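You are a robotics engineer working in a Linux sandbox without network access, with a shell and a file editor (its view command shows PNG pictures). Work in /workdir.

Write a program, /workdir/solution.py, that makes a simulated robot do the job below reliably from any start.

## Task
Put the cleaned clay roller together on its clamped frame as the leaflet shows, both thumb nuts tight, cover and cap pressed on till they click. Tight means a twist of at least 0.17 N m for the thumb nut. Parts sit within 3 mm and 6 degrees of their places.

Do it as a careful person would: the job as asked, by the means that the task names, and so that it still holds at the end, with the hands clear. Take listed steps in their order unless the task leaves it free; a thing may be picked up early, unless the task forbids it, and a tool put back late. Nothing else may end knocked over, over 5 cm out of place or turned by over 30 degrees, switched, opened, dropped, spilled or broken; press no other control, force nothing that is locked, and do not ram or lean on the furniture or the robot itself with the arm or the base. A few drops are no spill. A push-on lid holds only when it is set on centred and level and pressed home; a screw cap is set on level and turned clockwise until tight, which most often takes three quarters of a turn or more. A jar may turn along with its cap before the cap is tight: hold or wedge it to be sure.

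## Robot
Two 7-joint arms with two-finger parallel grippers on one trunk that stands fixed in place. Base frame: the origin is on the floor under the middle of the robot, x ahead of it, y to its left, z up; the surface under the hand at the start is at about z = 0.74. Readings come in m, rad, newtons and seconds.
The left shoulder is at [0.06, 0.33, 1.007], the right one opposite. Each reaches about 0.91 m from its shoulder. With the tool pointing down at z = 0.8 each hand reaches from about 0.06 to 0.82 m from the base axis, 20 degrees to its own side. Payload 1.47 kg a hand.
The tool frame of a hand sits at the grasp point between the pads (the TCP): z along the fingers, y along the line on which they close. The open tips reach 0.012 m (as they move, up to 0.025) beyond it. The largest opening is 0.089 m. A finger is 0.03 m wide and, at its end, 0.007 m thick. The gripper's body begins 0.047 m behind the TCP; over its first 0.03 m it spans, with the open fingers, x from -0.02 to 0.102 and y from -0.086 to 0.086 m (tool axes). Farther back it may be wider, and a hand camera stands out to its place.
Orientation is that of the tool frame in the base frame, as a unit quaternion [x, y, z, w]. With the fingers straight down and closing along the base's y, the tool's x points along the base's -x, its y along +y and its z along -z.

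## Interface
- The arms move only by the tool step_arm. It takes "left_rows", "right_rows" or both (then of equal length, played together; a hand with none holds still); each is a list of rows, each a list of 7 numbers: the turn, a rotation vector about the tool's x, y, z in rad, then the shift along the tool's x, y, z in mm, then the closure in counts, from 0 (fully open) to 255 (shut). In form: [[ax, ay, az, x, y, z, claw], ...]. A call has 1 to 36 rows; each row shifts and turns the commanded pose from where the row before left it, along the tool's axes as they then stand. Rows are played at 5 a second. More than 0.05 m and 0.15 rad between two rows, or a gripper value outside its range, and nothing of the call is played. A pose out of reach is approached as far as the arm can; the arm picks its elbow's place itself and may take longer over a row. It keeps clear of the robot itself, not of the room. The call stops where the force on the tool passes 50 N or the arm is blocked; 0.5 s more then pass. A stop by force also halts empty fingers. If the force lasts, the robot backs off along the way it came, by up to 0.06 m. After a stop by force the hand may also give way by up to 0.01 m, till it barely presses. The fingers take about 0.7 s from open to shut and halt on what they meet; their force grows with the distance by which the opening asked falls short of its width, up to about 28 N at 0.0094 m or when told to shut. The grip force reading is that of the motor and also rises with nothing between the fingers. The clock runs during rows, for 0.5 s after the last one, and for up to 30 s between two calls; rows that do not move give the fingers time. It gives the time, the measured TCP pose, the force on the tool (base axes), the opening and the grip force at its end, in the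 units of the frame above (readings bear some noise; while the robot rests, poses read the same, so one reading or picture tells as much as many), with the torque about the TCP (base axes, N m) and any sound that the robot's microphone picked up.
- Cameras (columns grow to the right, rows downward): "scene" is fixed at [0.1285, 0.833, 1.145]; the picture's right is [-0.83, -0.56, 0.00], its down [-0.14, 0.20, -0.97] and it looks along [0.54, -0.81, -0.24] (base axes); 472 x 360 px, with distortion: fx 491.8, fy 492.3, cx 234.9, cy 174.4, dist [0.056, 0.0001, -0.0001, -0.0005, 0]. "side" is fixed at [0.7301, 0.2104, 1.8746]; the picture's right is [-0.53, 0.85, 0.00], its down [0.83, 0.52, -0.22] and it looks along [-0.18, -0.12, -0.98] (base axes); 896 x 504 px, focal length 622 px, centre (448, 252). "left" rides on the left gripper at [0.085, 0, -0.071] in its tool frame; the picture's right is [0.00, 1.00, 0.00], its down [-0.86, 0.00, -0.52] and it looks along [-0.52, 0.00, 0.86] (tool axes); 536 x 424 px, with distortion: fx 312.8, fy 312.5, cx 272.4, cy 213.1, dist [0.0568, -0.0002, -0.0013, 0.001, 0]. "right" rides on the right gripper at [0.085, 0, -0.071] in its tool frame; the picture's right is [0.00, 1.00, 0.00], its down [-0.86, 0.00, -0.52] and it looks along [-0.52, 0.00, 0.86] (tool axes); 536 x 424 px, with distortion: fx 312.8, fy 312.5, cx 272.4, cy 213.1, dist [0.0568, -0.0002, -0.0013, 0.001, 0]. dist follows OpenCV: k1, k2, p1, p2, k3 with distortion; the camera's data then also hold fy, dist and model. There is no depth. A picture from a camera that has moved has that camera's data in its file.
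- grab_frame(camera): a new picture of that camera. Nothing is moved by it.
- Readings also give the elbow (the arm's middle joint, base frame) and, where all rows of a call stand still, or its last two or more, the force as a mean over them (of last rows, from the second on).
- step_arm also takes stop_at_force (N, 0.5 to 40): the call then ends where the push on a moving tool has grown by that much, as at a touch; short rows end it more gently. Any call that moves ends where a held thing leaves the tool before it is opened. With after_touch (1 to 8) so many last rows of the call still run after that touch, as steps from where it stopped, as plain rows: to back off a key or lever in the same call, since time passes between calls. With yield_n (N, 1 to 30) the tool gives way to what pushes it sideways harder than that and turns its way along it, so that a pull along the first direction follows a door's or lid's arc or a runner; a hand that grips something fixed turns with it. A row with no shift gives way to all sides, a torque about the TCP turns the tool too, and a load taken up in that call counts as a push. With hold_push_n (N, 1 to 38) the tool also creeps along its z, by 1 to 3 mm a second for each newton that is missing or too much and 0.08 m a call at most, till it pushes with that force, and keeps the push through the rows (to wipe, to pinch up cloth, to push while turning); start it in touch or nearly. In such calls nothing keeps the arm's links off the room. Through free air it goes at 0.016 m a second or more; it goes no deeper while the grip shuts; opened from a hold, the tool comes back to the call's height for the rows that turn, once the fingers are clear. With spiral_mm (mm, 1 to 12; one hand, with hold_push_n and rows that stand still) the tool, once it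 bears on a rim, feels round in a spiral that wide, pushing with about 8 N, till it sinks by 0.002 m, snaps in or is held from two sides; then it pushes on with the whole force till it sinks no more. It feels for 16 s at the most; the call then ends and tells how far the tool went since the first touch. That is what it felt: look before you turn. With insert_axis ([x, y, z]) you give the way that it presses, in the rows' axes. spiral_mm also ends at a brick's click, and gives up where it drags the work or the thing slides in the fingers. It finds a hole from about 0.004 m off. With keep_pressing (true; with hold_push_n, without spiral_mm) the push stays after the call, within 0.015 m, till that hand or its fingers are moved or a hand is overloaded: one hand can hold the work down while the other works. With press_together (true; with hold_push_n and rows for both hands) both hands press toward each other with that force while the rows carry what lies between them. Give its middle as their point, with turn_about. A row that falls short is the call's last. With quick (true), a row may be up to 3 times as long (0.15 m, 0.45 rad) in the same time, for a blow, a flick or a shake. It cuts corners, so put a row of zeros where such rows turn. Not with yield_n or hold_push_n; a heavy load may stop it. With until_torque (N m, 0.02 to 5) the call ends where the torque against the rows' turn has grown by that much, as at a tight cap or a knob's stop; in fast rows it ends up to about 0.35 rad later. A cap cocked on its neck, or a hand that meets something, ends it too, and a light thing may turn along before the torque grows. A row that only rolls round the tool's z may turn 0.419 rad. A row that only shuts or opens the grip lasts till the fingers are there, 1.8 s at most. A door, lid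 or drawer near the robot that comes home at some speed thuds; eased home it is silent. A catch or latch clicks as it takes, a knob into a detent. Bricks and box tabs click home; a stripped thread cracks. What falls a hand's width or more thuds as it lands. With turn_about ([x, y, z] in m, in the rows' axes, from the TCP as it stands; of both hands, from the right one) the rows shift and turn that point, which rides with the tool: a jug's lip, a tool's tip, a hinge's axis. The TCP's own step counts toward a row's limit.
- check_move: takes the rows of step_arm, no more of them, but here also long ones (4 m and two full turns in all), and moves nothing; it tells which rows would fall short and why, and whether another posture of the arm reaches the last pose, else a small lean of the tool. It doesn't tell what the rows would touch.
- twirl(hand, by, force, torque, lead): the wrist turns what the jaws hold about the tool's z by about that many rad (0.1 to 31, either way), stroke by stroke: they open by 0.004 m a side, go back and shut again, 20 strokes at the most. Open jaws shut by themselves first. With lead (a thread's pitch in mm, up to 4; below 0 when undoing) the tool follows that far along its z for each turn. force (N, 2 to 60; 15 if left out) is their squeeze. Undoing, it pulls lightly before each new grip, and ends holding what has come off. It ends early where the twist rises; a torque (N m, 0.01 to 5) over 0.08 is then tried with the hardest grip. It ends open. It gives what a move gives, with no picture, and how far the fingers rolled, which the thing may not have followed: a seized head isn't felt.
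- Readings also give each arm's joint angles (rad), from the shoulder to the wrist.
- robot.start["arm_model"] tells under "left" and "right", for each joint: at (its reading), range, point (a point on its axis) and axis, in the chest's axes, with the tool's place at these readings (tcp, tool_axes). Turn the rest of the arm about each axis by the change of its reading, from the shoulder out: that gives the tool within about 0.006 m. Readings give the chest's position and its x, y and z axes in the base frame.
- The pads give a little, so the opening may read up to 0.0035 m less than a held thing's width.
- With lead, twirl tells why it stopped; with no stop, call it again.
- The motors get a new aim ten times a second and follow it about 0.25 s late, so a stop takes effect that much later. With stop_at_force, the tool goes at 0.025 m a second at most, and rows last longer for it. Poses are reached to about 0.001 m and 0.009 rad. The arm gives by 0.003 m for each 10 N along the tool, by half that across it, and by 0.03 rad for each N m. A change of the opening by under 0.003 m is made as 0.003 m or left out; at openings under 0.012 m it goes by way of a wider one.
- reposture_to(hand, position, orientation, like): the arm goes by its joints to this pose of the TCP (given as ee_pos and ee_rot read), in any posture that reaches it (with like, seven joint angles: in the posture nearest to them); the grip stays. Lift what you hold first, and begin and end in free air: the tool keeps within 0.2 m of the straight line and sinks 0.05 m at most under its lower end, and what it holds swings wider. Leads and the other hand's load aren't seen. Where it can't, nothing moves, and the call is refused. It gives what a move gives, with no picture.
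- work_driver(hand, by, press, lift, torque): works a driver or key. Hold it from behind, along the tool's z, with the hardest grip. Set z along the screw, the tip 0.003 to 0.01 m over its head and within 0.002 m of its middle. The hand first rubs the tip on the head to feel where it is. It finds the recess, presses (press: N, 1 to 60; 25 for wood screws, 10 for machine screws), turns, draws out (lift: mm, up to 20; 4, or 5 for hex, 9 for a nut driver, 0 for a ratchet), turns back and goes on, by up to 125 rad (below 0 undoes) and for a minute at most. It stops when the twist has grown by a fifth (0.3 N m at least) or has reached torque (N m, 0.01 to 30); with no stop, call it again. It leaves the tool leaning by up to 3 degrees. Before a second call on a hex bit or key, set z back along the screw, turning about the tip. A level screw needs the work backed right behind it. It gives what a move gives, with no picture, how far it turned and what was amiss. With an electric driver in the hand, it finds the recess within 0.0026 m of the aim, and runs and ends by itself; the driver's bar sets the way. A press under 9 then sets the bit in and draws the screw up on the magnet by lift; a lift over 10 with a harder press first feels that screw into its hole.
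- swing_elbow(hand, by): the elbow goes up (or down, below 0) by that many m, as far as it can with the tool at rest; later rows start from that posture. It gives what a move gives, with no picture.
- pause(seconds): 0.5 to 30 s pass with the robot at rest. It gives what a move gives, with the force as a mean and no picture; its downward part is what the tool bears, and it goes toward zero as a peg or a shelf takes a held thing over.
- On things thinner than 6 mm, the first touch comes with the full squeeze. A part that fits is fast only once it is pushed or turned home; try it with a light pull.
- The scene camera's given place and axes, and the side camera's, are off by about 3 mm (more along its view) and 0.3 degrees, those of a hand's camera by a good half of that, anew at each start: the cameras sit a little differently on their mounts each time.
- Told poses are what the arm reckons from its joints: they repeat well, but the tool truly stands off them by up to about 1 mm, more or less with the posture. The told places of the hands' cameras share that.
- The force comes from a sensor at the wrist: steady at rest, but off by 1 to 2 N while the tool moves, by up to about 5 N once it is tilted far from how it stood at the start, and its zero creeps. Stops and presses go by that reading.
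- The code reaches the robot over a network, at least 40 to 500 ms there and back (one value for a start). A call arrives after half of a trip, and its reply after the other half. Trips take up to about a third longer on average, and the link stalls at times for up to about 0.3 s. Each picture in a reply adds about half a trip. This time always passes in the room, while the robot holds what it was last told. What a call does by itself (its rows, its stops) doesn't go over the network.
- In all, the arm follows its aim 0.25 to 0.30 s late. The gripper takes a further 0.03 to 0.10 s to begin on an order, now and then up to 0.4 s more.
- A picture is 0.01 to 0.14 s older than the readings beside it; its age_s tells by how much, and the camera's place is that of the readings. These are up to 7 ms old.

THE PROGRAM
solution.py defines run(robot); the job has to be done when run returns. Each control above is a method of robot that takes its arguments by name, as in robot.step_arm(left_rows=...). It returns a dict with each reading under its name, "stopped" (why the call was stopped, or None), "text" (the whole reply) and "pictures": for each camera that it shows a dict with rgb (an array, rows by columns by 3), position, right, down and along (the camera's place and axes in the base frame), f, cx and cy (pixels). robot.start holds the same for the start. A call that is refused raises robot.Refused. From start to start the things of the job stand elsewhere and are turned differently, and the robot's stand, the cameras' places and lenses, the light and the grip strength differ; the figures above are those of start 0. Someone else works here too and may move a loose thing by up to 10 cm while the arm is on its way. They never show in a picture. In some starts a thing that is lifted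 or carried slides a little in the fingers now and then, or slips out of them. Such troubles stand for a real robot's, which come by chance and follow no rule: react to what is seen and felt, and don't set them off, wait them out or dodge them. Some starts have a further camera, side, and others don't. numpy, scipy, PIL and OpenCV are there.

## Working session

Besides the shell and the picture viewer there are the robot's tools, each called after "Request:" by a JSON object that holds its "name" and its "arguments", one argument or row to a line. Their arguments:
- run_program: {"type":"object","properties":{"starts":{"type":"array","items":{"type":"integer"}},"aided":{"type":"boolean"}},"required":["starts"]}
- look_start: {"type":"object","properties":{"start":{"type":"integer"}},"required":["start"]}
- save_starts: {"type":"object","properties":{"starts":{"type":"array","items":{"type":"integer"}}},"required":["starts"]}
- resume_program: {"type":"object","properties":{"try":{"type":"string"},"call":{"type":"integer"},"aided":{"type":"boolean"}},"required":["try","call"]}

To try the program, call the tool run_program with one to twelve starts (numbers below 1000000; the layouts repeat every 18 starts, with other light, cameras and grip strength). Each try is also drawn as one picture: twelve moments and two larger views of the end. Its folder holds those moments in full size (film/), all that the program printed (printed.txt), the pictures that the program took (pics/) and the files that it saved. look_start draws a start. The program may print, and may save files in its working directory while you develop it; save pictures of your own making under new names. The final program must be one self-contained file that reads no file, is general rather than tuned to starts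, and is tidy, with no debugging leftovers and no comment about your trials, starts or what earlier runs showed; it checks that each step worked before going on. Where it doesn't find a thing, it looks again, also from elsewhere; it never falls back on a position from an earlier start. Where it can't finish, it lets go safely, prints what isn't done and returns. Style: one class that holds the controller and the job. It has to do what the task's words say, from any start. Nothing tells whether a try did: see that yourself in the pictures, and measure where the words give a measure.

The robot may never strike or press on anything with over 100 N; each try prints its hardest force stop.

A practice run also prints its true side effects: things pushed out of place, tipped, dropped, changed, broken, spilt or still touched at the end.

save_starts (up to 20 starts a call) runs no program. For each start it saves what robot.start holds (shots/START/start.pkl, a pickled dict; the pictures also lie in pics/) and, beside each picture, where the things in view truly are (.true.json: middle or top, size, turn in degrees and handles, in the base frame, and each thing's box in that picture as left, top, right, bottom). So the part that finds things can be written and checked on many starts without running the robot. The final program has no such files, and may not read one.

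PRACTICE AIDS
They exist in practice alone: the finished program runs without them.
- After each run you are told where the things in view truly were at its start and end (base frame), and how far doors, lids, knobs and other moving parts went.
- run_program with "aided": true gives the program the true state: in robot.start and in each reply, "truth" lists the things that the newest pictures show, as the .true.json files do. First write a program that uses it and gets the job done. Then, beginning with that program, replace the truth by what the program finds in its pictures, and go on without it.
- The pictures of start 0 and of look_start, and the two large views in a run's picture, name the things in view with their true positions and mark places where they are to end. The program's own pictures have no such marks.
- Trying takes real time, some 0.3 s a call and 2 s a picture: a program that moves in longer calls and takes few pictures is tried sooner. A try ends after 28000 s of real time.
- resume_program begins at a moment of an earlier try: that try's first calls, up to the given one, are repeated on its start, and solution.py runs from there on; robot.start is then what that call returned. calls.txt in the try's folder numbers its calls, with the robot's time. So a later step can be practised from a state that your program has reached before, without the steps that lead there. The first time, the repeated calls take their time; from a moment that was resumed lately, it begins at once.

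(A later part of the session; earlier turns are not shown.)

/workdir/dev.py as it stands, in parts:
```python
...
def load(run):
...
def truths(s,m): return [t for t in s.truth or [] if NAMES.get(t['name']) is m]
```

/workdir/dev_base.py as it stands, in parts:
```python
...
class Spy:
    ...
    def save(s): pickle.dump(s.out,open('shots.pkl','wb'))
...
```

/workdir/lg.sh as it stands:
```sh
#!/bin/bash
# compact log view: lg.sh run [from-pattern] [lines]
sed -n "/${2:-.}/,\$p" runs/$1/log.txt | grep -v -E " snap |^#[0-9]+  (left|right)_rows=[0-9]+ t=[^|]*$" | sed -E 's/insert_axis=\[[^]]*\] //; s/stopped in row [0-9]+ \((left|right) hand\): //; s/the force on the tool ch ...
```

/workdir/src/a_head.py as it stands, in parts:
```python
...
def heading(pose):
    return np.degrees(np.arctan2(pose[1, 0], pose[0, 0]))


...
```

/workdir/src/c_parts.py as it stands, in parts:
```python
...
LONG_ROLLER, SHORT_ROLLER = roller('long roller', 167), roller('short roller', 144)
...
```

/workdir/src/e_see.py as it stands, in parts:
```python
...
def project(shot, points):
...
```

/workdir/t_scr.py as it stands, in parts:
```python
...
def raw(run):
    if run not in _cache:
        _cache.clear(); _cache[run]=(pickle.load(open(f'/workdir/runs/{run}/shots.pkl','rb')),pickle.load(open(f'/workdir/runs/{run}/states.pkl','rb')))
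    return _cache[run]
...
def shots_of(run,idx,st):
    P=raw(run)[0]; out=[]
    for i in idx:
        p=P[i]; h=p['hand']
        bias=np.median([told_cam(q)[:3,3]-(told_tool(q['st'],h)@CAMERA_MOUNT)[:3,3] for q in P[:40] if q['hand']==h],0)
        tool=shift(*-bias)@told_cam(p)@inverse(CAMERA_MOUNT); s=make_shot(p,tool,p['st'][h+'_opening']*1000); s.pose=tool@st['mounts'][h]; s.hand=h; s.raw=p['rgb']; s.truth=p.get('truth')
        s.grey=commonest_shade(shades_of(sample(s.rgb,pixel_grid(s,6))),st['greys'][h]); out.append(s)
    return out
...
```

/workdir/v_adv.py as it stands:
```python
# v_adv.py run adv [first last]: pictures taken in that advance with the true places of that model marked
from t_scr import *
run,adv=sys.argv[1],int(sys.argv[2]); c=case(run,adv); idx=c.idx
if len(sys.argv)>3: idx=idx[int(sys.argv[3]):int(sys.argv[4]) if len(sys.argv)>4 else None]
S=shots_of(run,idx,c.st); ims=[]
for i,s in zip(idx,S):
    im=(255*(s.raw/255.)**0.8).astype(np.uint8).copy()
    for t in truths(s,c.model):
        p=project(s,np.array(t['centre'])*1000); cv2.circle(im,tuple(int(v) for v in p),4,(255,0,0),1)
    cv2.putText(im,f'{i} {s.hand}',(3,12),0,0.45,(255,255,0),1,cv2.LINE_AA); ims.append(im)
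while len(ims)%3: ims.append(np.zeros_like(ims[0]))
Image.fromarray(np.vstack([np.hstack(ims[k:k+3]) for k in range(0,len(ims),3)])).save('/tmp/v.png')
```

View /tmp/v.png

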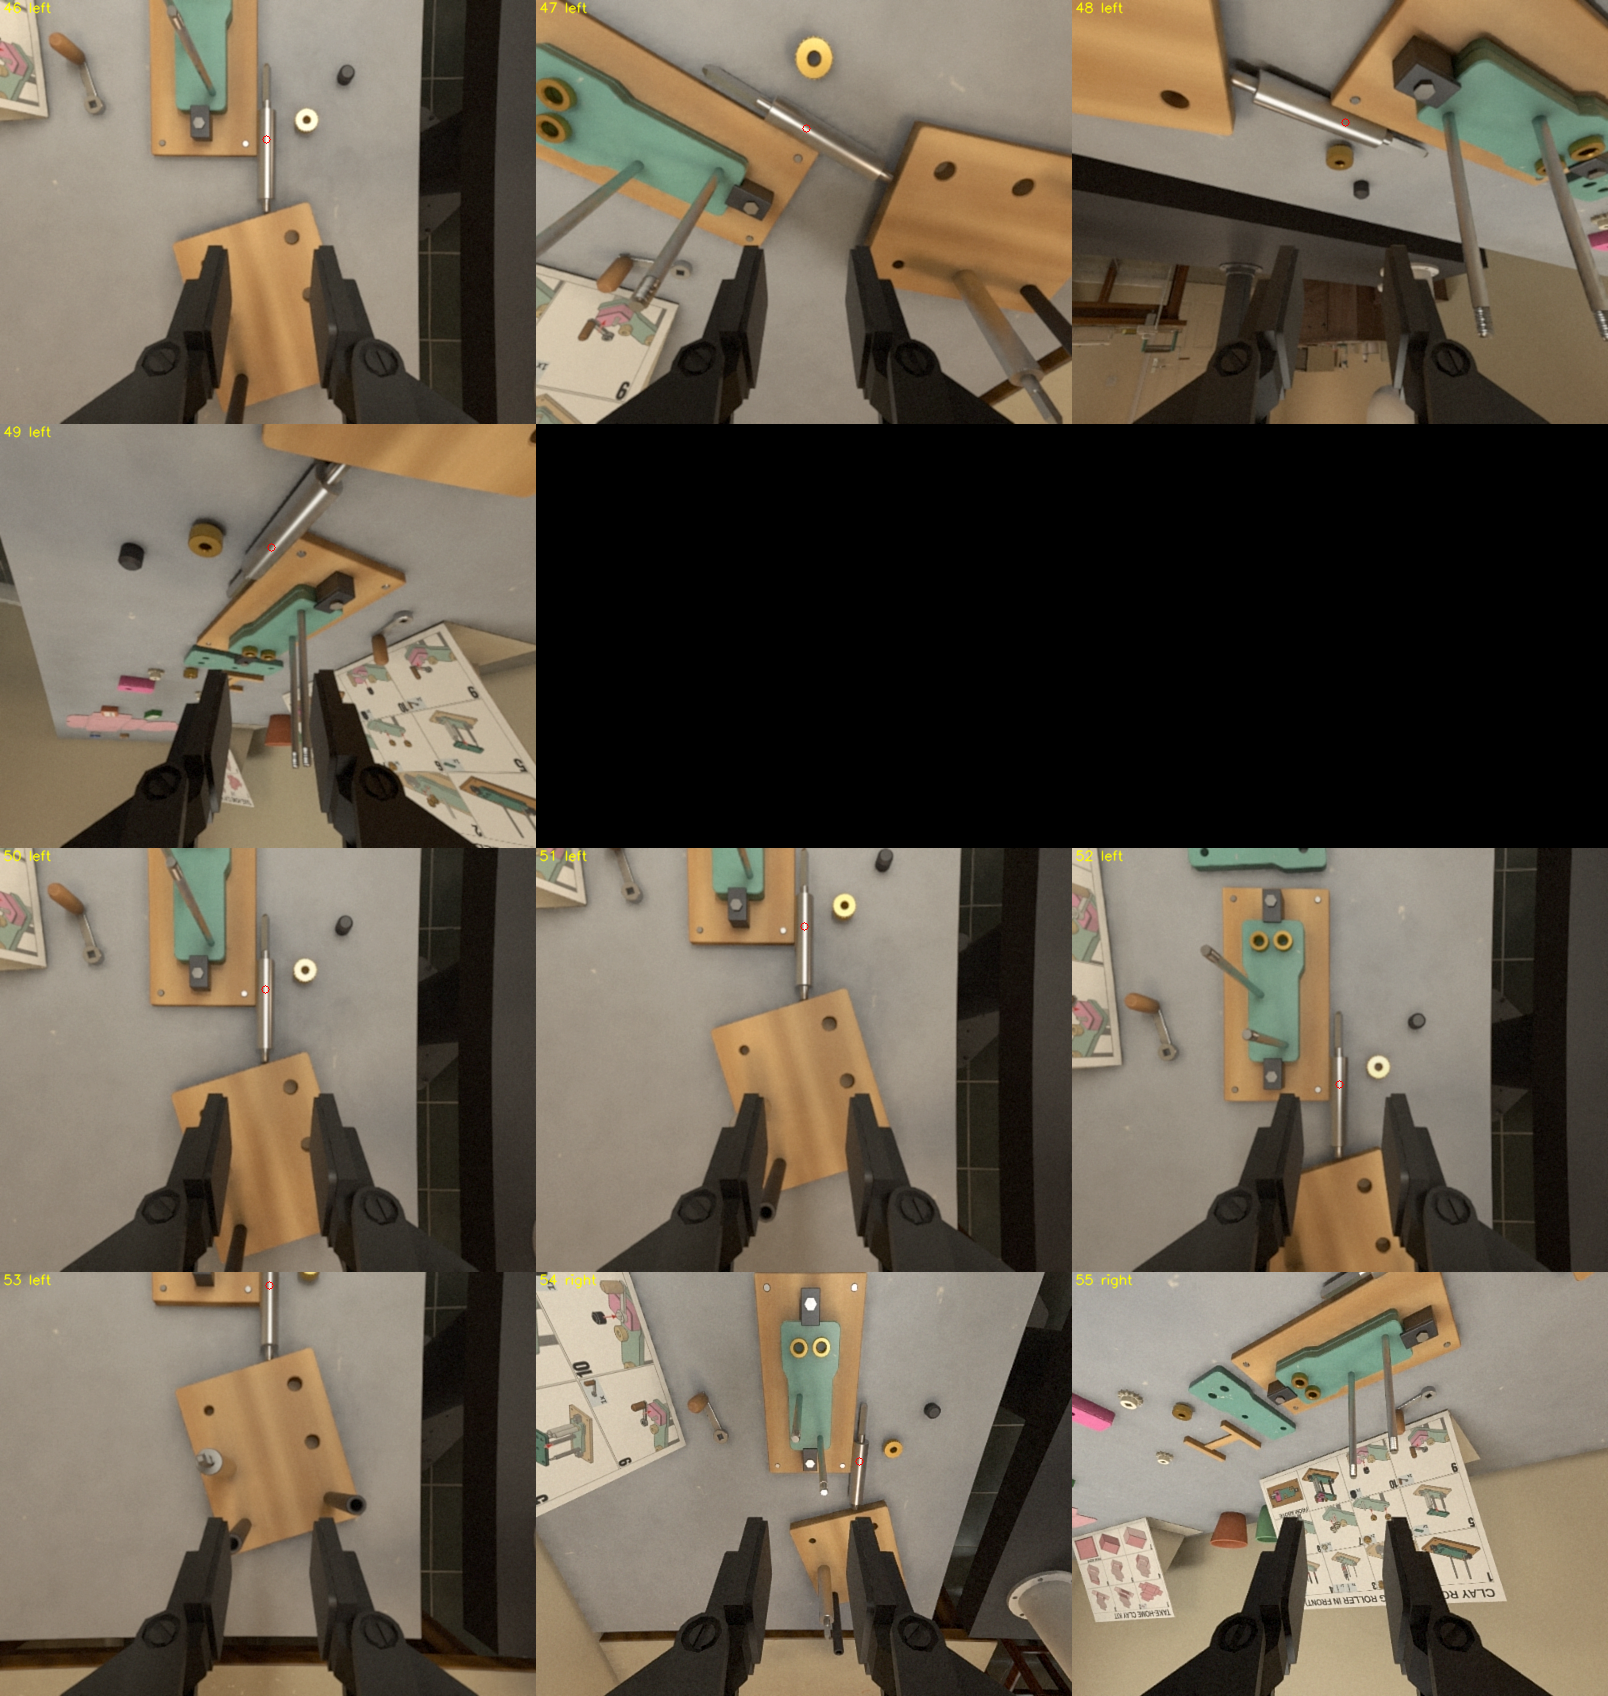

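```bash
cd /workdir && export OMP_NUM_THREADS=1; cat > t_ly.py <<'E'
from t_scr import *
import glob
for run in sorted(os.path.basename(r) for r in glob.glob('runs/01[3-9]_*')):
    if not os.path.exists(f'runs/{run}/shots.pkl'): continue
    P=pickle.load(open(f'runs/{run}/shots.pkl','rb')); last={}
    for i,p in enumerate(P):
        for t in p.get('truth') or []:
            if t['name'] in('long roller','short roller') and t['tilt']>20:
                c=np.array(t['centre'])*1000; k=t['name']
                if k not in last or np.linalg.norm(last[k]-c)>3: print(run,i,k,c.round(),t['tilt'],t['yaw'],t['foot_top_z'],t.get('size'),flush=True)
                last[k]=c; T=t
print(T)
E
python3 t_ly.py
```

```text
013_start10 74 short roller [507. 565. 751.] 90 31.0 [0.74, 0.762] [0.022, 0.022, 0.144]
013_start17 70 short roller [849. 510. 751.] 90 58.0 [0.738, 0.764] [0.022, 0.022, 0.144]
017_start5 23 long roller [162. -16.  57.] 90 -178.0 [0.041, 0.072] [0.022, 0.022, 0.167]
019_start43 34 long roller [423.  48. 762.] 103 159.0 [0.729, 0.796] [0.022, 0.022, 0.167]
019_start43 42 long roller [479. -95. 889.] 47 62.0 [0.821, 0.956] [0.022, 0.022, 0.167]
019_start43 43 long roller [476. -91. 890.] 48 64.0 [0.822, 0.957] [0.022, 0.022, 0.167]
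019_start43 45 long roller [434.  43. 792.] 54 -122.0 [0.732, 0.853] [0.022, 0.022, 0.167]
019_start43 46 long roller [424.  46. 751.] 90 180.0 [0.736, 0.766] [0.022, 0.022, 0.167]
019_start49 28 short roller [714. 227. 751.] 90 173.0 [0.739, 0.763] [0.022, 0.022, 0.144]
019_start49 64 short roller [684.  73. 764.] 107 95.0 [0.729, 0.8] [0.022, 0.022, 0.144]
019_start49 65 long roller [546. 135. 773.] 70 -87.0 [0.73, 0.816] [0.022, 0.022, 0.167]
019_start49 65 short roller [690.  69. 760.] 103 91.0 [0.732, 0.789] [0.022, 0.022, 0.144]
019_start49 81 long roller [ 473. -156.  798.] 91 178.0 [0.781, 0.815] [0.022, 0.022, 0.167]
019_start49 82 long roller [ 474. -157.  751.] 90 180.0 [0.736, 0.766] [0.022, 0.022, 0.167]
019_start49 95 long roller [ 625.   95. 1038.] 42 -42.0 [0.966, 1.11] [0.022, 0.022, 0.167]
019_start49 98 long roller [ 473. -159.  785.] 60 -146.0 [0.73, 0.84] [0.022, 0.022, 0.167]
019_start49 99 long roller [ 475. -157.  751.] 90 -180.0 [0.736, 0.766] [0.022, 0.022, 0.167]
019_start49 116 long roller [ 449. -486. 1029.] 53 -61.0 [0.967, 1.09] [0.022, 0.022, 0.167]
019_start49 117 long roller [ 434. -549. 1028.] 55 -74.0 [0.968, 1.087] [0.022, 0.022, 0.167]
019_start49 118 long roller [ 431. -558. 1027.] 55 -76.0 [0.967, 1.087] [0.022, 0.022, 0.167]
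019_start49 119 long roller [ 429. -563. 1025.] 55 -77.0 [0.965, 1.086] [0.022, 0.022, 0.167]
019_start49 120 long roller [ 424. -567.  751.] 90 -123.0 [0.736, 0.766] [0.022, 0.022, 0.167]
019_start50 23 long roller [567. 116. 751.] 90 -178.0 [0.737, 0.765] [0.022, 0.022, 0.167]
019_start50 121 long roller [506. 333. 795.] 90 179.0 [0.78, 0.81] [0.022, 0.022, 0.167]
019_start50 122 long roller [500. 333. 751.] 90 0.0 [0.738, 0.764] [0.022, 0.022, 0.167]
019_start50 133 short roller [813. 184. 751.] 90 -1.0 [0.738, 0.764] [0.022, 0.022, 0.144]
019_start52 25 long roller [ 483. -224.  751.] 90 -36.0 [0.738, 0.764] [0.022, 0.022, 0.167]
019_start52 35 long roller [ 740. -316.  751.] 90 -57.0 [0.738, 0.764] [0.022, 0.022, 0.167]
019_start52 46 long roller [ 537. -445.  794.] 90 -178.0 [0.781, 0.808] [0.022, 0.022, 0.167]
019_start52 47 long roller [ 537. -445.  751.] 90 -180.0 [0.738, 0.764] [0.022, 0.022, 0.167]
019_start52 53 long roller [ 596. -207.  886.] 36 -14.0 [0.811, 0.961] [0.022, 0.022, 0.167]
019_start52 56 long roller [ 538. -447.  784.] 61 -101.0 [0.733, 0.834] [0.022, 0.022, 0.167]
019_start52 57 long roller [ 542. -444.  751.] 90 -180.0 [0.736, 0.766] [0.022, 0.022, 0.167]
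019_start52 63 long roller [ 581. -192.  888.] 38 50.0 [0.813, 0.963] [0.022, 0.022, 0.167]
019_start52 66 long roller [ 539. -446.  783.] 62 -148.0 [0.73, 0.835] [0.022, 0.022, 0.167]
019_start52 67 long roller [ 536. -444.  751.] 90 -180.0 [0.738, 0.764] [0.022, 0.022, 0.167]
019_start52 73 long roller [ 583. -192.  889.] 41 75.0 [0.817, 0.961] [0.022, 0.022, 0.167]
019_start52 76 long roller [ 537. -446.  785.] 60 -120.0 [0.731, 0.839] [0.022, 0.022, 0.167]
019_start52 77 long roller [ 540. -442.  751.] 90 -179.0 [0.736, 0.766] [0.022, 0.022, 0.167]
019_start52 83 long roller [ 596. -208.  888.] 35 -40.0 [0.811, 0.965] [0.022, 0.022, 0.167]
019_start52 86 long roller [ 539. -444.  784.] 61 -146.0 [0.73, 0.839] [0.022, 0.022, 0.167]
019_start52 87 long roller [ 530. -436.  751.] 90 -178.0 [0.738, 0.764] [0.022, 0.022, 0.167]
019_start52 98 short roller [ 584. -370.  751.] 90 -28.0 [0.739, 0.763] [0.022, 0.022, 0.144]
019_start52 114 short roller [ 628. -206. 1030.] 41 82.0 [0.966, 1.093] [0.022, 0.022, 0.144]
019_start52 115 short roller [ 622. -208. 1031.] 28 78.0 [0.961, 1.101] [0.022, 0.022, 0.144]
019_start52 117 short roller [ 580. -378.  779.] 61 -34.0 [0.732, 0.825] [0.022, 0.022, 0.144]
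019_start52 118 short roller [ 581. -375.  751.] 90 -28.0 [0.738, 0.764] [0.022, 0.022, 0.144]
019_start52 124 short roller [ 629. -208. 1027.] 35 81.0 [0.96, 1.093] [0.022, 0.022, 0.144]
019_start52 125 short roller [ 626. -207. 1025.] 29 81.0 [0.956, 1.095] [0.022, 0.022, 0.144]
019_start52 127 short roller [ 576. -378.  779.] 60 -33.0 [0.731, 0.827] [0.022, 0.022, 0.144]
019_start52 128 short roller [ 576. -371.  751.] 90 -27.0 [0.738, 0.764] [0.022, 0.022, 0.144]
019_start52 193 short roller [ 628. -206. 1027.] 35 99.0 [0.96, 1.093] [0.022, 0.022, 0.144]
019_start52 194 short roller [ 623. -207. 1028.] 25 100.0 [0.957, 1.098] [0.022, 0.022, 0.144]
019_start52 196 short roller [ 571. -384.  776.] 63 -22.0 [0.731, 0.821] [0.022, 0.022, 0.144]
019_start52 197 short roller [ 569. -380.  751.] 90 -27.0 [0.736, 0.766] [0.022, 0.022, 0.144]
019_start52 203 short roller [ 629. -208. 1027.] 36 118.0 [0.96, 1.094] [0.022, 0.022, 0.144]
019_start52 204 short roller [ 625. -208. 1026.] 31 120.0 [0.956, 1.096] [0.022, 0.022, 0.144]
019_start52 206 short roller [ 567. -383.  777.] 62 -10.0 [0.73, 0.825] [0.022, 0.022, 0.144]
019_start52 207 short roller [ 569. -380.  751.] 90 -27.0 [0.736, 0.766] [0.022, 0.022, 0.144]
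019_start52 213 short roller [ 629. -207. 1028.] 36 118.0 [0.96, 1.095] [0.022, 0.022, 0.144]
019_start52 214 short roller [ 624. -207. 1030.] 24 121.0 [0.958, 1.102] [0.022, 0.022, 0.144]
019_start52 215 short roller [ 621. -207. 1029.] 21 123.0 [0.956, 1.102] [0.022, 0.022, 0.144]
019_start52 216 short roller [ 563. -389.  778.] 61 -10.0 [0.73, 0.825] [0.022, 0.022, 0.144]
019_start52 217 short roller [ 568. -387.  751.] 90 -28.0 [0.738, 0.764] [0.022, 0.022, 0.144]
019_start52 223 short roller [ 627. -207. 1026.] 33 100.0 [0.958, 1.093] [0.022, 0.022, 0.144]
019_start52 224 long roller [-169. -272.   11.] 90 -92.0 [-0.004, 0.026] [0.022, 0.022, 0.167]
{'name': 'long roller', 'centre': [-0.169, -0.272, 0.011], 'size': [0.022, 0.022, 0.167], 'yaw': -92.0, 'tilt': 90, 'foot_top_z': [-0.004, 0.026]}
```

```bash
cd /workdir && ./lg.sh 019_start49 "INJECT" 400 | grep -v -E "weigh|examine" | head -120
```

```text
 INJECT drop at [ 619.02 264.15 1009.25]
#136 r11 t=268.8 [ 618.5 206.7 1041.5] F [0.4, 0.3, 0.0] w 38.4 | heard: thud
 !! inspect_load it has slipped out
 !! carry it has slipped out
 !! install it has slipped out
===== 3 short roller lost t 276.2 adv 4 03:00
 found short roller [773.09 -44.37 748.56] ERR [ 57.9 -199.43 0.3 ] yaw 7.7 lean 87.8 true tilt 90 foot -1 5s
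 scrutiny short roller certain [772.85 18.86 750.97] ERR [ 58.85 -208.14 -0.03] yaw 7.7 lean 88.6 true tilt 90 foot -1 39s
===== 3 short roller certain t 312.0 adv 5 03:00
 !! plan none
 !! touch it is out of reach
 !! drag_out it is out of reach
===== 3 short roller lost t 312.0 adv 6 03:00
 found short roller [696.68 183.64 767.92] ERR [14.36 20.38 6.07] yaw -20.0 lean 98.7 true tilt 90 foot -1 260s
 scrutiny short roller doubtful [594.33 85.78 835.23] ERR [-119.67 -141.22 84.23] yaw 18.9 lean 11.8 true tilt 90 foot -1 50s
===== 3 short roller doubtful t 582.5 adv 7 03:06
 !! scrutinise a closer look does not show it
===== 3 short roller lost t 613.3 adv 8 03:06
 found short roller [749.04 170.11 749.81] ERR [33.11 14.98 2.6 ] yaw 8.7 lean 87.0 true tilt 90 foot -1 19s
 scrutiny short roller certain [714.59 228.1 751.4 ] ERR [0.59 1.1 0.4 ] yaw -0.3 lean 89.4 true tilt 90 foot -1 41s
===== 3 short roller certain t 656.5 adv 9 03:07
 plan left 9.2 final w 22 tilt [30, 60] yaw [-94, 0] tip [-0. -0.2 66.3] 0s
 recheck ERR [0.37 0.21 0.36] yaw -0.3 lean 90.0 true tilt 90 foot -1
#277 r8 saf=7 t=680.2 [711. 221.5 797.3] F [0.0, 0.1, 0.3] w 32.0
 recheck ERR [0.47 0.13 0.33] yaw -0.4 lean 90.2 true tilt 90 foot -1
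#283 r10 saf=7.0 t=688.8 [711.3 220.6 772.5] F [-0.1, 0.1, 0.2] w 32.0
 lower left -0.1
 fit short roller 0.49 d[-0.93 -0.02 -0.15] w[-0.22 -0.04 0.08]
 inhand ERR [ 0.29 -1.78 0.35] yaw 0.4 lean 89.9 true tilt 90 foot -1
 fit short roller 0.55 d[-0.08 -0.01 -0.03] w[ 0.02 0.18 -0.14]
 fit short roller 0.54 d[-0.25 0.01 2.7 ] w[ 0.08 1.65 -0.1 ]
 inhand ERR [-0.11 0.06 1.52] yaw 11.9 lean 0.3 true tilt 0 foot 207
 fit frame 0.73 d[ 0.11 0.15 -0. ] w[0.02 0.01 0.01]
#295 r36 saf=7.0 t=715.4 [586.5 93.2 892.8] F [-0.4, 0.0, -2.0] w 21.6 | TOUCH
 lower left 60.8
#296 r3 hold_push_n=12 spiral_mm=3 t=732.6 [591.9 97.6 884. ] F [-0.4, -1.3, 5.7] w 21.6 | the left tool went since the first touch: [0.005, 0.0051, -0.0087]
#297 r19 saf=7.0 t=734.2 [593.6 96.5 882.3] F [-0.5, -0.7, -1.7] w 21.6 | TOUCH
 lower left 50.3
#298 r36 hold_push_n=6 t=742.0 [593.9 96.7 878.6] F [-0.7, -1.1, 3.8] w 21.2
#299 r17 saf=7.0 t=743.5 [594.4 96.6 878.5] F [0.3, -0.7, 1.8] w 21.2 | TOUCH
 lower left 46.5
#300 r3 hold_push_n=12 spiral_mm=4 t=760.3 [593.5 96. 877.3] F [0.8, -0.9, 3.8] w 21.2 | the left tool went since the first touch: [-0.0006, -0.0004, -0.0013]
#301 r17 saf=7.0 t=761.7 [593.1 96.2 877.3] F [0.1, -1.2, 1.2] w 21.2 | TOUCH
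 lower left 45.3
#302 r36 hold_push_n=6 t=769.5 [593. 96.4 876.7] F [-0.2, -0.9, 4.0] w 21.6
#303 r17 saf=7.0 t=770.9 [593. 96.1 876.6] F [0.0, -0.9, 2.4] w 21.6 | TOUCH
 lower left 44.6
 fit short roller 0.21 d[ 0.04 0.03 -0.07] w[ 0.02 0.01 -0.93]
 fit short roller 0.24 d[-0.03 -0.02 0.45] w[-0.05 0.11 -0.02]
 inhand ERR [-76.26 20.07 257.92] yaw -6.3 lean 0.1 true tilt 107 foot -11
 fit frame 0.59 d[ 0.25 0.12 -0.01] w[0.02 0.01 0.01]
#311 r36 saf=7.0 t=787.2 [586.5 93.7 891. ] F [0.0, 0.2, -2.8] w 21.2 | TOUCH
 lower left 59.0
#312 r3 hold_push_n=12 spiral_mm=3 t=793.5 [585.1 90.2 882.5] F [-0.5, 0.3, -2.2] w 21.2 | the left tool went since the first touch: [-0.0017, -0.0035, -0.0084] it sank and bears again, or is held from two sides
#313 r19 saf=7.0 t=794.9 [585.3 89.9 882.4] F [0.1, 0.2, -2.8] w 21.2 | TOUCH
 lower left 50.4
#314 r36 hold_push_n=6 t=802.6 [585.3 91.6 882.3] F [-0.6, 1.6, 2.9] w 21.2
#315 r19 saf=7.0 t=804.2 [585.3 90.6 881.6] F [-0.4, 0.3, -1.7] w 21.2 | TOUCH
 lower left 49.6
#316 r3 hold_push_n=12 spiral_mm=4 t=811.0 [584. 88.8 867.3] F [-0.1, 0.0, -3.1] w 21.2 | the left tool went since the first touch: [-0.0027, -0.0013, -0.0142] it sank and bears again, or is held from two sides
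#317 r14 saf=7.0 t=812.3 [584.3 88.5 867.2] F [0.1, 0.0, -2.8] w 21.2 | TOUCH
 lower left 35.2
#318 r36 hold_push_n=6 t=820.0 [584.1 89.9 849.5] F [0.4, -0.2, -2.9] w 21.2
#319 r9 saf=7.0 t=821.9 [584.2 89.3 840. ] F [0.1, 0.2, -3.0] w 21.2 | TOUCH
 lower left 8.0
 fit short roller 0.07 d[0.5 0.52 0.04] w[ 0.39 0.28 -0.06]
 fit short roller 0.08 d[ 0.01 0.63 -0.02] w[ 0.3 -0.1 -0.04]
 fit short roller 0.07 d[0.23 0.48 0.01] w[ 0.02 0.11 -0.01]
 fit short roller 0.26 d[-0.1 0.12 0.18] w[ 0.06 -0.33 -0.02]
 seated False [ 0.3 -0. 165.18] [ 50.72 12.9 187.75] yaw -180.0 lean 0.3 ERR [-82.24 24.62 239.68] yaw -1.0 lean 0.2 true tilt 103 foot -8
 !! install it does not seem to be home
===== 3 short roller doubtful t 825.6 adv 10 03:12
 scrutiny short roller doubtful [532.4 128.35 756.68] ERR [-157.6 59.35 -3.32] yaw -33.9 lean 81.4 true tilt 103 foot -8 33s
===== 3 short roller doubtful t 846.3 adv 11 03:13
 !! scrutinise a closer look does not show it
===== 3 short roller lost t 883.5 adv 12 03:14
 found short roller [599.98 105.5 762.02] ERR [-153.85 69.63 5.57] yaw -28.3 lean 87.2 true tilt 103 foot -8 20s
 scrutiny short roller certain [537.05 138.23 767.99] ERR [-152.95 69.23 7.99] yaw -16.7 lean 68.2 true tilt 103 foot -8 32s
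===== 3 short roller certain t 925.1 adv 13 03:14
 plan right 11.7 stop [473.5 -73.5 751. ] lean [90] w 22 tilt [22, 2] yaw [158, 90] tip [-0.6 -2.4 78. ] 1s
#365 reposture_to t=943.7 [ 429.9 620.6 1059.6] F [0.1, 0.1, -0.1] w 26.8 q [-50, -2, 12, 104, 0, 78, 0]
 recheck ERR [-152.57 69.26 8.01] yaw -16.9 lean 68.2 true tilt 103 foot -8
#370 r8 saf=7 t=957.4 [534.5 138.2 816.3] F [0.0, -0.2, 0.6] w 31.6
 recheck ERR [-152.42 69.55 8. ] yaw -17.2 lean 68.2 true tilt 103 foot -8
#375 r10 saf=7.0 t=964.7 [534.3 139.3 791.3] F [0.2, -0.2, 0.6] w 31.6
 lower left 0.2
 fit short roller 0.41 d[0.24 0. 0.09] w[ 0.01 1.06 -0.01]
 inhand ERR [-152.75 69.75 8.31] yaw -17.4 lean 69.4 true tilt 103 foot -8
 fit short roller 0.41 d[-0.15 -0. 0.55] w[ 0.01 0.21 -0.06]
 fit short roller 0.46 d[ 0.04 -0. 1.24] w[-0.02 0.67 -0.07]
 inhand ERR [-216.97 -213.67 37.16] yaw -1.4 lean 90.5 true tilt 103 foot -9
#383 r11 saf=4 t=978.5 [ 473.1 -151. 772.3] F [-0.3, -0.3, -2.7] w 21.6 | TOUCH
 lower left 2.0
===== 3 short roller doubtful t 981.8 adv 14 03:15
 !! scrutinise a closer look does not show it
===== 3 short roller lost t 1006.0 adv 15 03:16
 found short roller [ 449.94 -308.89 747.65] ERR [-229.83 -307.4 -1.81] yaw -8.5 lean 81.6 true tilt 103 foot -9 43s
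 scrutiny short roller certain [ 474.26 -145.48 751.63] ERR [-215.74 -214.48 -8.37] yaw -1.2 lean 90.4 true tilt 103 foot -9 32s
===== 3 short roller certain t 1080.4 adv 16 03:17
 plan right 6.2 final w 22 tilt [31, 60] yaw [87, 180] tip [ 0. 0.3 99.4] 0s
 recheck ERR [-215.53 -214.12 -8.33] yaw -0.7 lean 90.4 true tilt 103 foot -9
#428 r8 saf=7 t=1097.5 [ 476.1 -184.9 797.9] F [-1.9, 1.4, 1.3] w 32.4
 recheck ERR [-215.63 -214.21 -8.29] yaw -0.7 lean 90.4 true tilt 103 foot -9
#434 r10 saf=7.0 t=1105.7 [ 475.5 -185.6 773.5] F [-1.7, 1.4, 1.4] w 32.4
 lower left 0.2
 fit short roller 0.65 d[ 0.22 -0. -0.03] w[-0.17 -0.41 0.13]
 inhand ERR [-215.58 -214.39 -8.09] yaw -0.7 lean 90.3 true tilt 103 foot -9
 fit short roller 0.21 d[ 0.01 -0.01 0.07] w[-0.04 -0.21 -0.7 ]
 fit short roller 0.17 d[-0.02 -0. 0.08] w[-0.17 0.56 -0.81]
 inhand ERR [-82.14 26.22 261.52] yaw -2.0 lean 0.1 true tilt 103 foot -9
 fit frame 0.00 d[0. 0. 0.] w[0. 0. 0.]
#447 r36 saf=7.0 t=1133.0 [585. 95.6 914.9] F [-0.7, 1.3, -0.6] w 21.6
#448 r21 saf=7.0 t=1137.8 [585.4 96.1 866.8] F [-0.8, 1.1, -0.6] w 21.6
 lower left 0.2
 fit short roller 0.20 d[ 0.01 -0.02 0.05] w[-0.07 -0.21 -0.66]
 fit short roller 0.17 d[-0.04 0.01 0.02] w[-0.14 0.86 0.25]
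 inhand ERR [-82.9 25.39 262.03] yaw -1.8 lean 0.2 true tilt 103 foot -9
 fit frame 0.00 d[0. 0. 0.] w[0. 0. 0.]
#453 r36 saf=7.0 t=1150.3 [585.2 95.1 915.7] F [-0.6, 1.1, -0.7] w 21.6
#454 r21 saf=7.0 t=1155.0 [585.1 95.5 867.8] F [-0.8, 1.1, -0.5] w 21.6
```

```bash
cd /workdir && export OMP_NUM_THREADS=1; python3 v_adv.py 019_start49 4; cp /tmp/v.png /tmp/v1.png;  python3 v_adv.py 019_start49 8 -3; python3 -c "
from PIL import Image
import numpy as np
Image.fromarray(np.vstack([np.array(Image.open(f)) for f in ('/tmp/v1.png','/tmp/v.png')])).save('/tmp/v.png')"; ./lg.sh 019_start49 "adv 4 " 16; ./lg.sh 019_start49 "adv 8 " 16
```

```text
===== 3 short roller lost t 276.2 adv 4 03:00
 found short roller [773.09 -44.37 748.56] ERR [ 57.9 -199.43 0.3 ] yaw 7.7 lean 87.8 true tilt 90 foot -1 5s
 weigh 0.37 [772.85 18.86 750.97] yaw -179 lean 89
 weigh 0.29 [772.62 18.75 751.27] yaw -1 lean 89
 weigh 0.15 [815.08 -89.38 756.51] yaw 33 lean 98
 weigh 0.00 [607.48 93.37 834.93] yaw -75 lean 0
 weigh 0.27 [768.79 25.59 756.12] yaw -180 lean 88
 weigh 0.05 [782.09 21.13 748.23] yaw -10 lean 95
 weigh 0.14 [819.05 -88.32 764.92] yaw 35 lean 91
 weigh 0.00 [607.48 93.37 834.93] yaw -75 lean 0
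 weigh 0.27 [768.7 25.71 756.47] yaw -180 lean 88
 weigh 0.19 [770.34 21.03 749.4 ] yaw -2 lean 92
 scrutiny short roller certain [772.85 18.86 750.97] ERR [ 58.85 -208.14 -0.03] yaw 7.7 lean 88.6 true tilt 90 foot -1 39s
===== 3 short roller certain t 312.0 adv 5 03:00
 !! plan none
 !! touch it is out of reach
===== 3 short roller lost t 613.3 adv 8 03:06
 found short roller [749.04 170.11 749.81] ERR [33.11 14.98 2.6 ] yaw 8.7 lean 87.0 true tilt 90 foot -1 19s
 weigh 0.46 [714.59 228.1 751.4 ] yaw -7 lean 89
 weigh 0.41 [716.45 242.81 750.86] yaw 173 lean 90
 weigh 0.24 [612.02 87.2 834.94] yaw -69 lean 0
 weigh 0.15 [750.09 248.14 754.42] yaw 176 lean 95
 weigh 0.10 [741.94 248.39 753.38] yaw -168 lean 87
 weigh 0.24 [716.15 228.45 747.2 ] yaw -8 lean 89
 weigh 0.20 [718.9 239.4 744.16] yaw 173 lean 89
 weigh 0.15 [617.9 91.36 820.97] yaw -58 lean 16
 weigh 0.13 [756.01 246.42 766.66] yaw 177 lean 96
 weigh 0.17 [717.31 228.59 744.52] yaw -8 lean 88
 weigh 0.16 [719.42 242.61 743.89] yaw 172 lean 92
 scrutiny short roller certain [714.59 228.1 751.4 ] ERR [0.59 1.1 0.4 ] yaw -0.3 lean 89.4 true tilt 90 foot -1 41s
===== 3 short roller certain t 656.5 adv 9 03:07
 plan left 9.2 final w 22 tilt [30, 60] yaw [-94, 0] tip [-0. -0.2 66.3] 0s
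```

View /tmp/v.png

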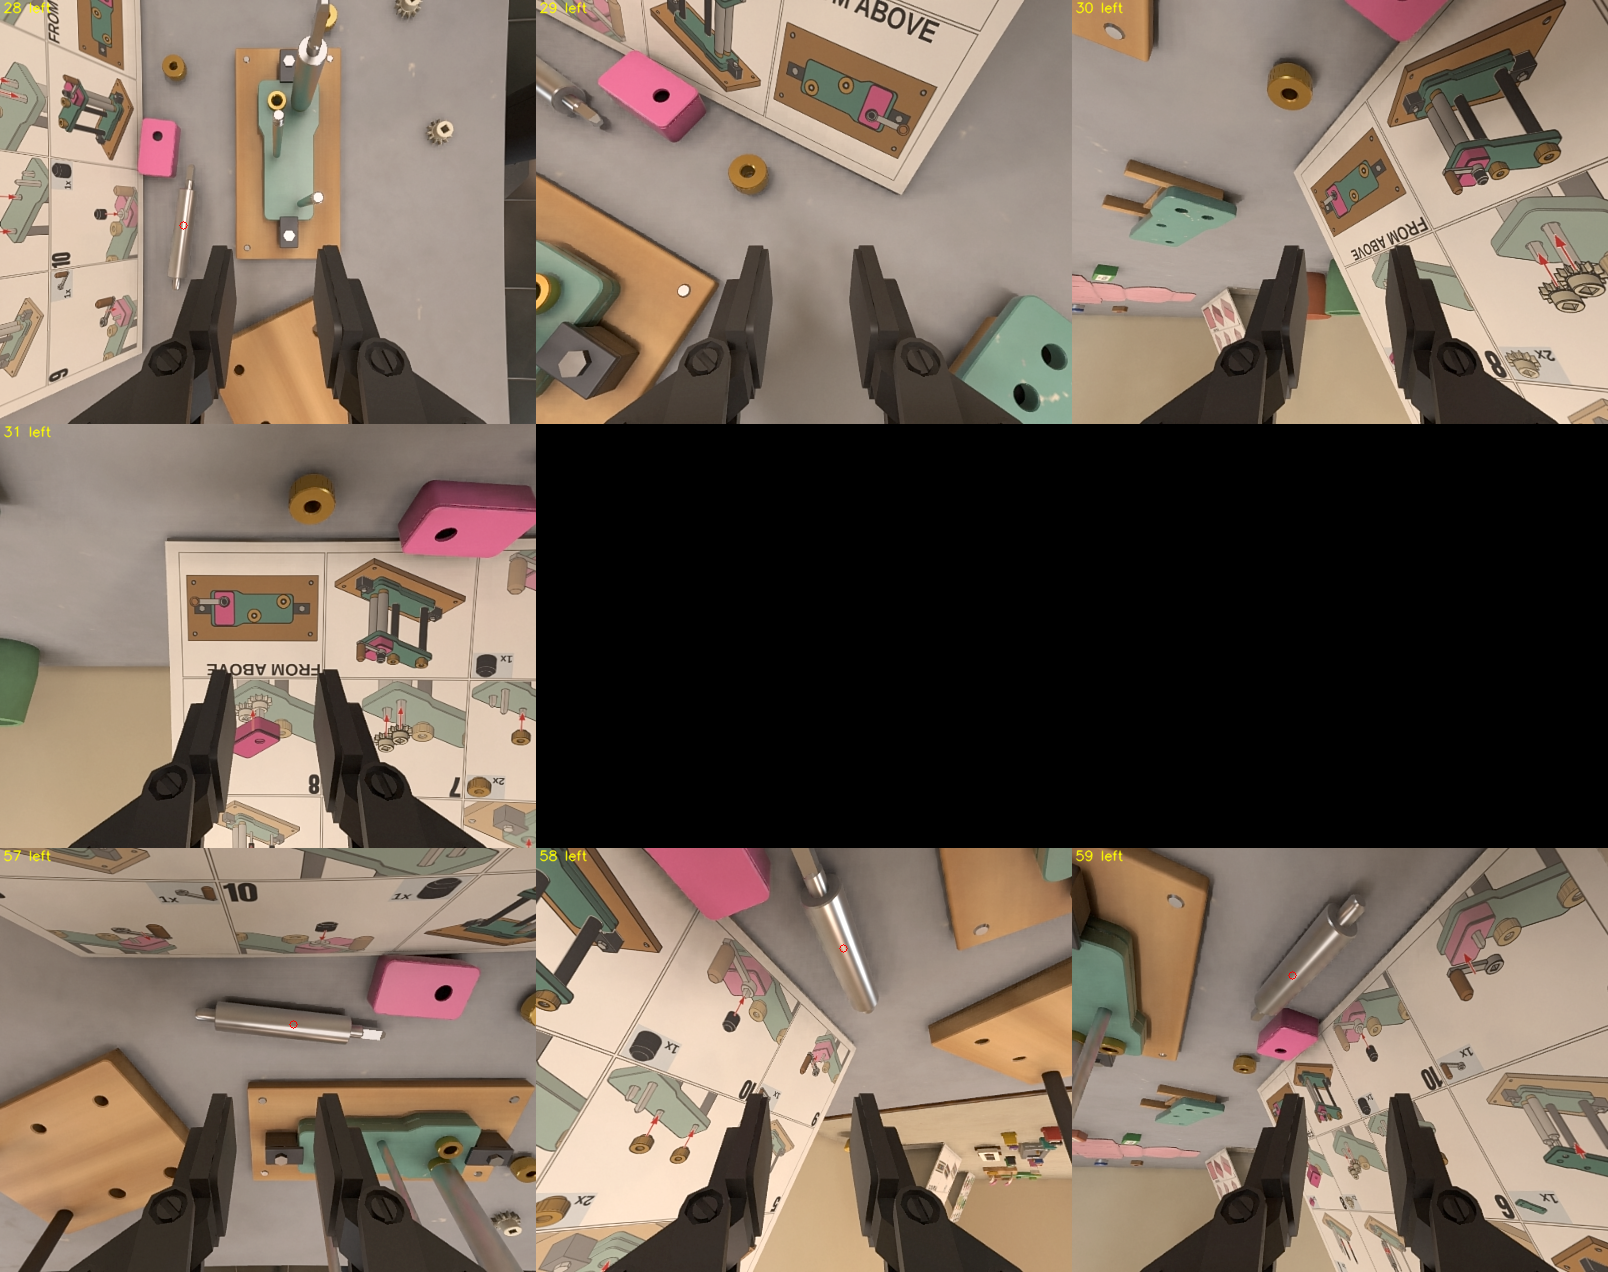

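```bash
cd /workdir && export OMP_NUM_THREADS=1; ./lg.sh 019_start50 "INJECT" 400 | grep -v -E "weigh|examine" | head -75; python3 - <<'E'
from t_scr import *
P,ST=raw('019_start50'); print([(n,p[:3,3].round(),heading(p)) for n,p,s in ST[0]['things'] if n in('leaflet','frame')])
S=shots_of('019_start50',[23,24,25,133,134,135,136,137,138],ST[-1]); ims=[]
for s in S:
    im=(255*(s.raw/255.)**0.8).astype(np.uint8).copy()
    for t in truths(s,SHORT_ROLLER)+truths(s,LONG_ROLLER):
        p=project(s,np.array(t['centre'])*1000); cv2.circle(im,tuple(int(v) for v in p),4,(255,0,0),1)
    ims.append(im)
Image.fromarray(np.vstack([np.hstack(ims[k:k+3]) for k in range(0,len(ims),3)])).save('/tmp/v.png')
E
```

```text
 INJECT drop at [563.16 194.5 913.4 ]
 !! inspect_load it has slipped out
 !! carry it has slipped out
 !! install it has slipped out
===== 2 long roller lost t 251.3 adv 3 02:59
 found long roller [844.04 -68.87 755.16] ERR [ 279.01 -101.45 1.1 ] yaw -3.6 lean 92.1 true tilt 90 foot -3 10s
 !! scrutinise a closer look does not show it
===== 2 long roller lost t 279.9 adv 4 03:00
 found long roller [840. 143.89 749.65] ERR [274.48 -55.31 5.65] yaw -1.6 lean 85.2 true tilt 90 foot -3 106s
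#175 check left hand would fall short: row 21, 22, 23 (row 21: joint 1 at its end (1 is at the shoulder); short by 0.007 m and 0.052 rad; another posture of the arm reaches the last pose)
#176 check left hand would fall short: row 23, 24, 25 (row 23: joint 1 at its end (1 is at the shoulder); short by 0.008 m and 0.052 rad; another posture of the arm reaches the last pose)
#177 check left hand would fall short: row 23, 24, 25 (row 23: joint 1 at its end (1 is at the shoulder); short by 0.008 m and 0.052 rad; another posture of the arm reaches the last pose)
#178 swing_elbow by=0.2 t=391.0 [775. 177. 849.1] F [-0.3, 0.4, 0.5] w 32.0 q [173, -47, -165, 83, 57, 37, -102] | left hand out of reach, approached as far as the arm can: row 1
#179 check left hand would fall short: row 21, 22, 23 (row 21: joint 1 at its end (1 is at the shoulder); short by 0.007 m and 0.052 rad; another posture of the arm reaches the last pose)
#180 check left hand would fall short: row 23, 24, 25 (row 23: joint 1 at its end (1 is at the shoulder); short by 0.008 m and 0.052 rad; another posture of the arm reaches the last pose)
#181 check left hand would fall short: row 23, 24, 25 (row 23: joint 1 at its end (1 is at the shoulder); short by 0.008 m and 0.052 rad; another posture of the arm reaches the last pose)
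#185 reposture_to t=403.4 [ 429.8 620.1 1060.4] F [-0.3, 0.1, 0.2] w 32.0 q [-30, -2, -8, 104, 0, 78, 0]
 !! scrutinise a closer look does not show it
===== 2 long roller lost t 420.8 adv 5 03:03
 found long roller [852.9 -86.48 750.65] ERR [ 281.91 -119.07 0.12] yaw 0.8 lean 89.7 true tilt 90 foot -3 61s
 scrutiny long roller certain [863.83 -3.96 754.7 ] ERR [ 296.83 -119.96 3.7 ] yaw 0.2 lean 96.9 true tilt 90 foot -3 41s
===== 2 long roller certain t 494.9 adv 6 03:04
 !! plan none
 !! touch it is out of reach
 !! drag_out it is out of reach
===== 2 long roller lost t 494.9 adv 7 03:04
#227 reposture_to t=515.1 [ 430. 619.7 1059.8] F [-0.3, 0.1, 0.1] w 32.0 q [-51, -2, 13, 104, 0, 78, -1]
 found long roller [856.49 -84.39 749.44] ERR [ 269.09 -120.24 9.94] yaw 12.4 lean 82.1 true tilt 90 foot -3 110s
 !! scrutinise a closer look does not show it
===== 2 long roller lost t 628.4 adv 8 03:07
 found long roller [1053.82 -61.5 749.85] ERR [ 403.57 -182.77 2.73] yaw 1.7 lean 87.3 true tilt 90 foot -3 17s
 !! scrutinise a closer look does not show it
===== 2 long roller lost t 668.2 adv 9 03:08
#287 reposture_to t=690.9 [ 430.3 -619.6 1059.9] F [-0.5, -0.1, -0.6] w 88.8 q [-41, -2, 3, 104, 0, 78, 0]
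 found long roller [840.46 160.39 748.52] ERR [272.74 -38.17 10.03] yaw -3.6 lean 81.4 true tilt 90 foot -3 116s
 scrutiny long roller certain [849.33 -5.68 751.19] ERR [ 282.33 -121.68 0.19] yaw 1.6 lean 88.8 true tilt 90 foot -3 41s
===== 2 long roller certain t 784.8 adv 10 03:10
 !! plan none
 !! touch it is out of reach
 !! drag_out it is out of reach
===== 2 long roller lost t 784.8 adv 11 03:10
#326 reposture_to t=803.3 [ 430.2 619.8 1059.7] F [0.0, 0.1, 0.0] w 32.0 q [-36, -2, -2, 104, 0, 78, 0]
#360 reposture_to t=896.9 [ 429.9 620.1 1060.4] F [-0.3, 0.5, 0.2] w 32.0 q [-28, -2, -10, 104, 0, 78, 0]
 found long roller [ 383.54 -571.09 749.6 ] ERR [-183.59 -603.9 5.79] yaw -1.4 lean 85.1 true tilt 90 foot -3 268s
 !! scrutinise a closer look does not show it
===== 2 long roller lost t 1052.9 adv 12 03:16
 found long roller [618.59 259.12 750.13] ERR [ 35.62 224.73 6.67] yaw 8.3 lean 84.8 true tilt 90 foot -3 129s
 !! scrutinise a closer look does not show it
===== 2 long roller lost t 1208.7 adv 13 03:18
 found long roller [569.49 205.52 767.53] ERR [2.51 6.99 3.85] yaw -1.6 lean 98.7 true tilt 90 foot -3 11s
 scrutiny long roller certain [567.84 116.59 751.66] ERR [0.84 0.59 0.66] yaw 0.6 lean 89.6 true tilt 90 foot -3 36s
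===== 2 long roller certain t 1248.1 adv 14 03:19
 plan left 16.0 stop [506.5 415. 751. ] lean [90] w 22 tilt [8, 8] yaw [-87, -90] tip [-0. -1.2 78. ] 1s
 recheck ERR [0.82 0.46 0.68] yaw 0.7 lean 89.7 true tilt 90 foot -3
#502 r8 saf=7 t=1264.8 [564.3 121.6 800.3] F [-0.5, 0.7, -0.1] w 32.0
 recheck ERR [0.72 0.44 0.68] yaw 0.8 lean 89.8 true tilt 90 foot -3
#505 r10 saf=7.0 t=1269.4 [564.7 121.9 775. ] F [-0.3, 0.7, 0.1] w 32.0
 lower left -0.2
 fit long roller 0.40 d[-0.86 -0.02 -0.03] w[-0.29 -0.25 -0.02]
 inhand ERR [ 0.59 -0.5 1.23] yaw -0.3 lean 89.7 true tilt 90 foot -3
 fit long roller 0.49 d[ 0.04 -0. -0.25] w[-0.12 -0.22 -0.06]
 fit long roller 0.48 d[ 0.22 -0. 1.27] w[-0.15 0.51 -0.05]
 inhand ERR [ 0.04 -1.26 0.93] yaw 1.2 lean 90.3 true tilt 90 foot 40
#514 r11 saf=4 t=1282.4 [503.3 338.5 775.5] F [-0.4, 0.8, -2.8] w 21.6 | TOUCH
 lower left 3.9
===== 2 long roller doubtful t 1285.8 adv 15 03:20
 scrutiny long roller certain [500.74 332.69 750.91] ERR [ 0.74 -0.31 -0.09] yaw -0.3 lean 90.5 true tilt 90 foot -2 25s
===== 2 long roller certain t 1303.5 adv 16 03:20
 plan left 4.7 final w 22 tilt [31, 60] yaw [-92, 0] tip [ 0.1 0.3 99.4] 0s
 recheck ERR [ 0.48 -0.49 -0.14] yaw 0.0 lean 90.4 true tilt 90 foot -2
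#531 r8 saf=7 t=1319.8 [502.6 304.2 797.3] F [-0.4, 0.6, -0.2] w 32.4
 recheck ERR [ 0.49 -0.48 -0.18] yaw 0.1 lean 90.2 true tilt 90 foot -2
#537 r10 saf=7.0 t=1328.6 [501.3 303.5 773.1] F [-0.4, 0.8, -0.2] w 32.4
 lower left 0.4
 fit long roller 0.60 d[ 1.05 -0.08 0.05] w[0.15 0.52 0.32]
[('frame', array([645.,  95., 740.]), np.float64(-89.91731132896047)), ('leaflet', array([835., 122., 739.]), np.float64(-86.53290669920493))]
```

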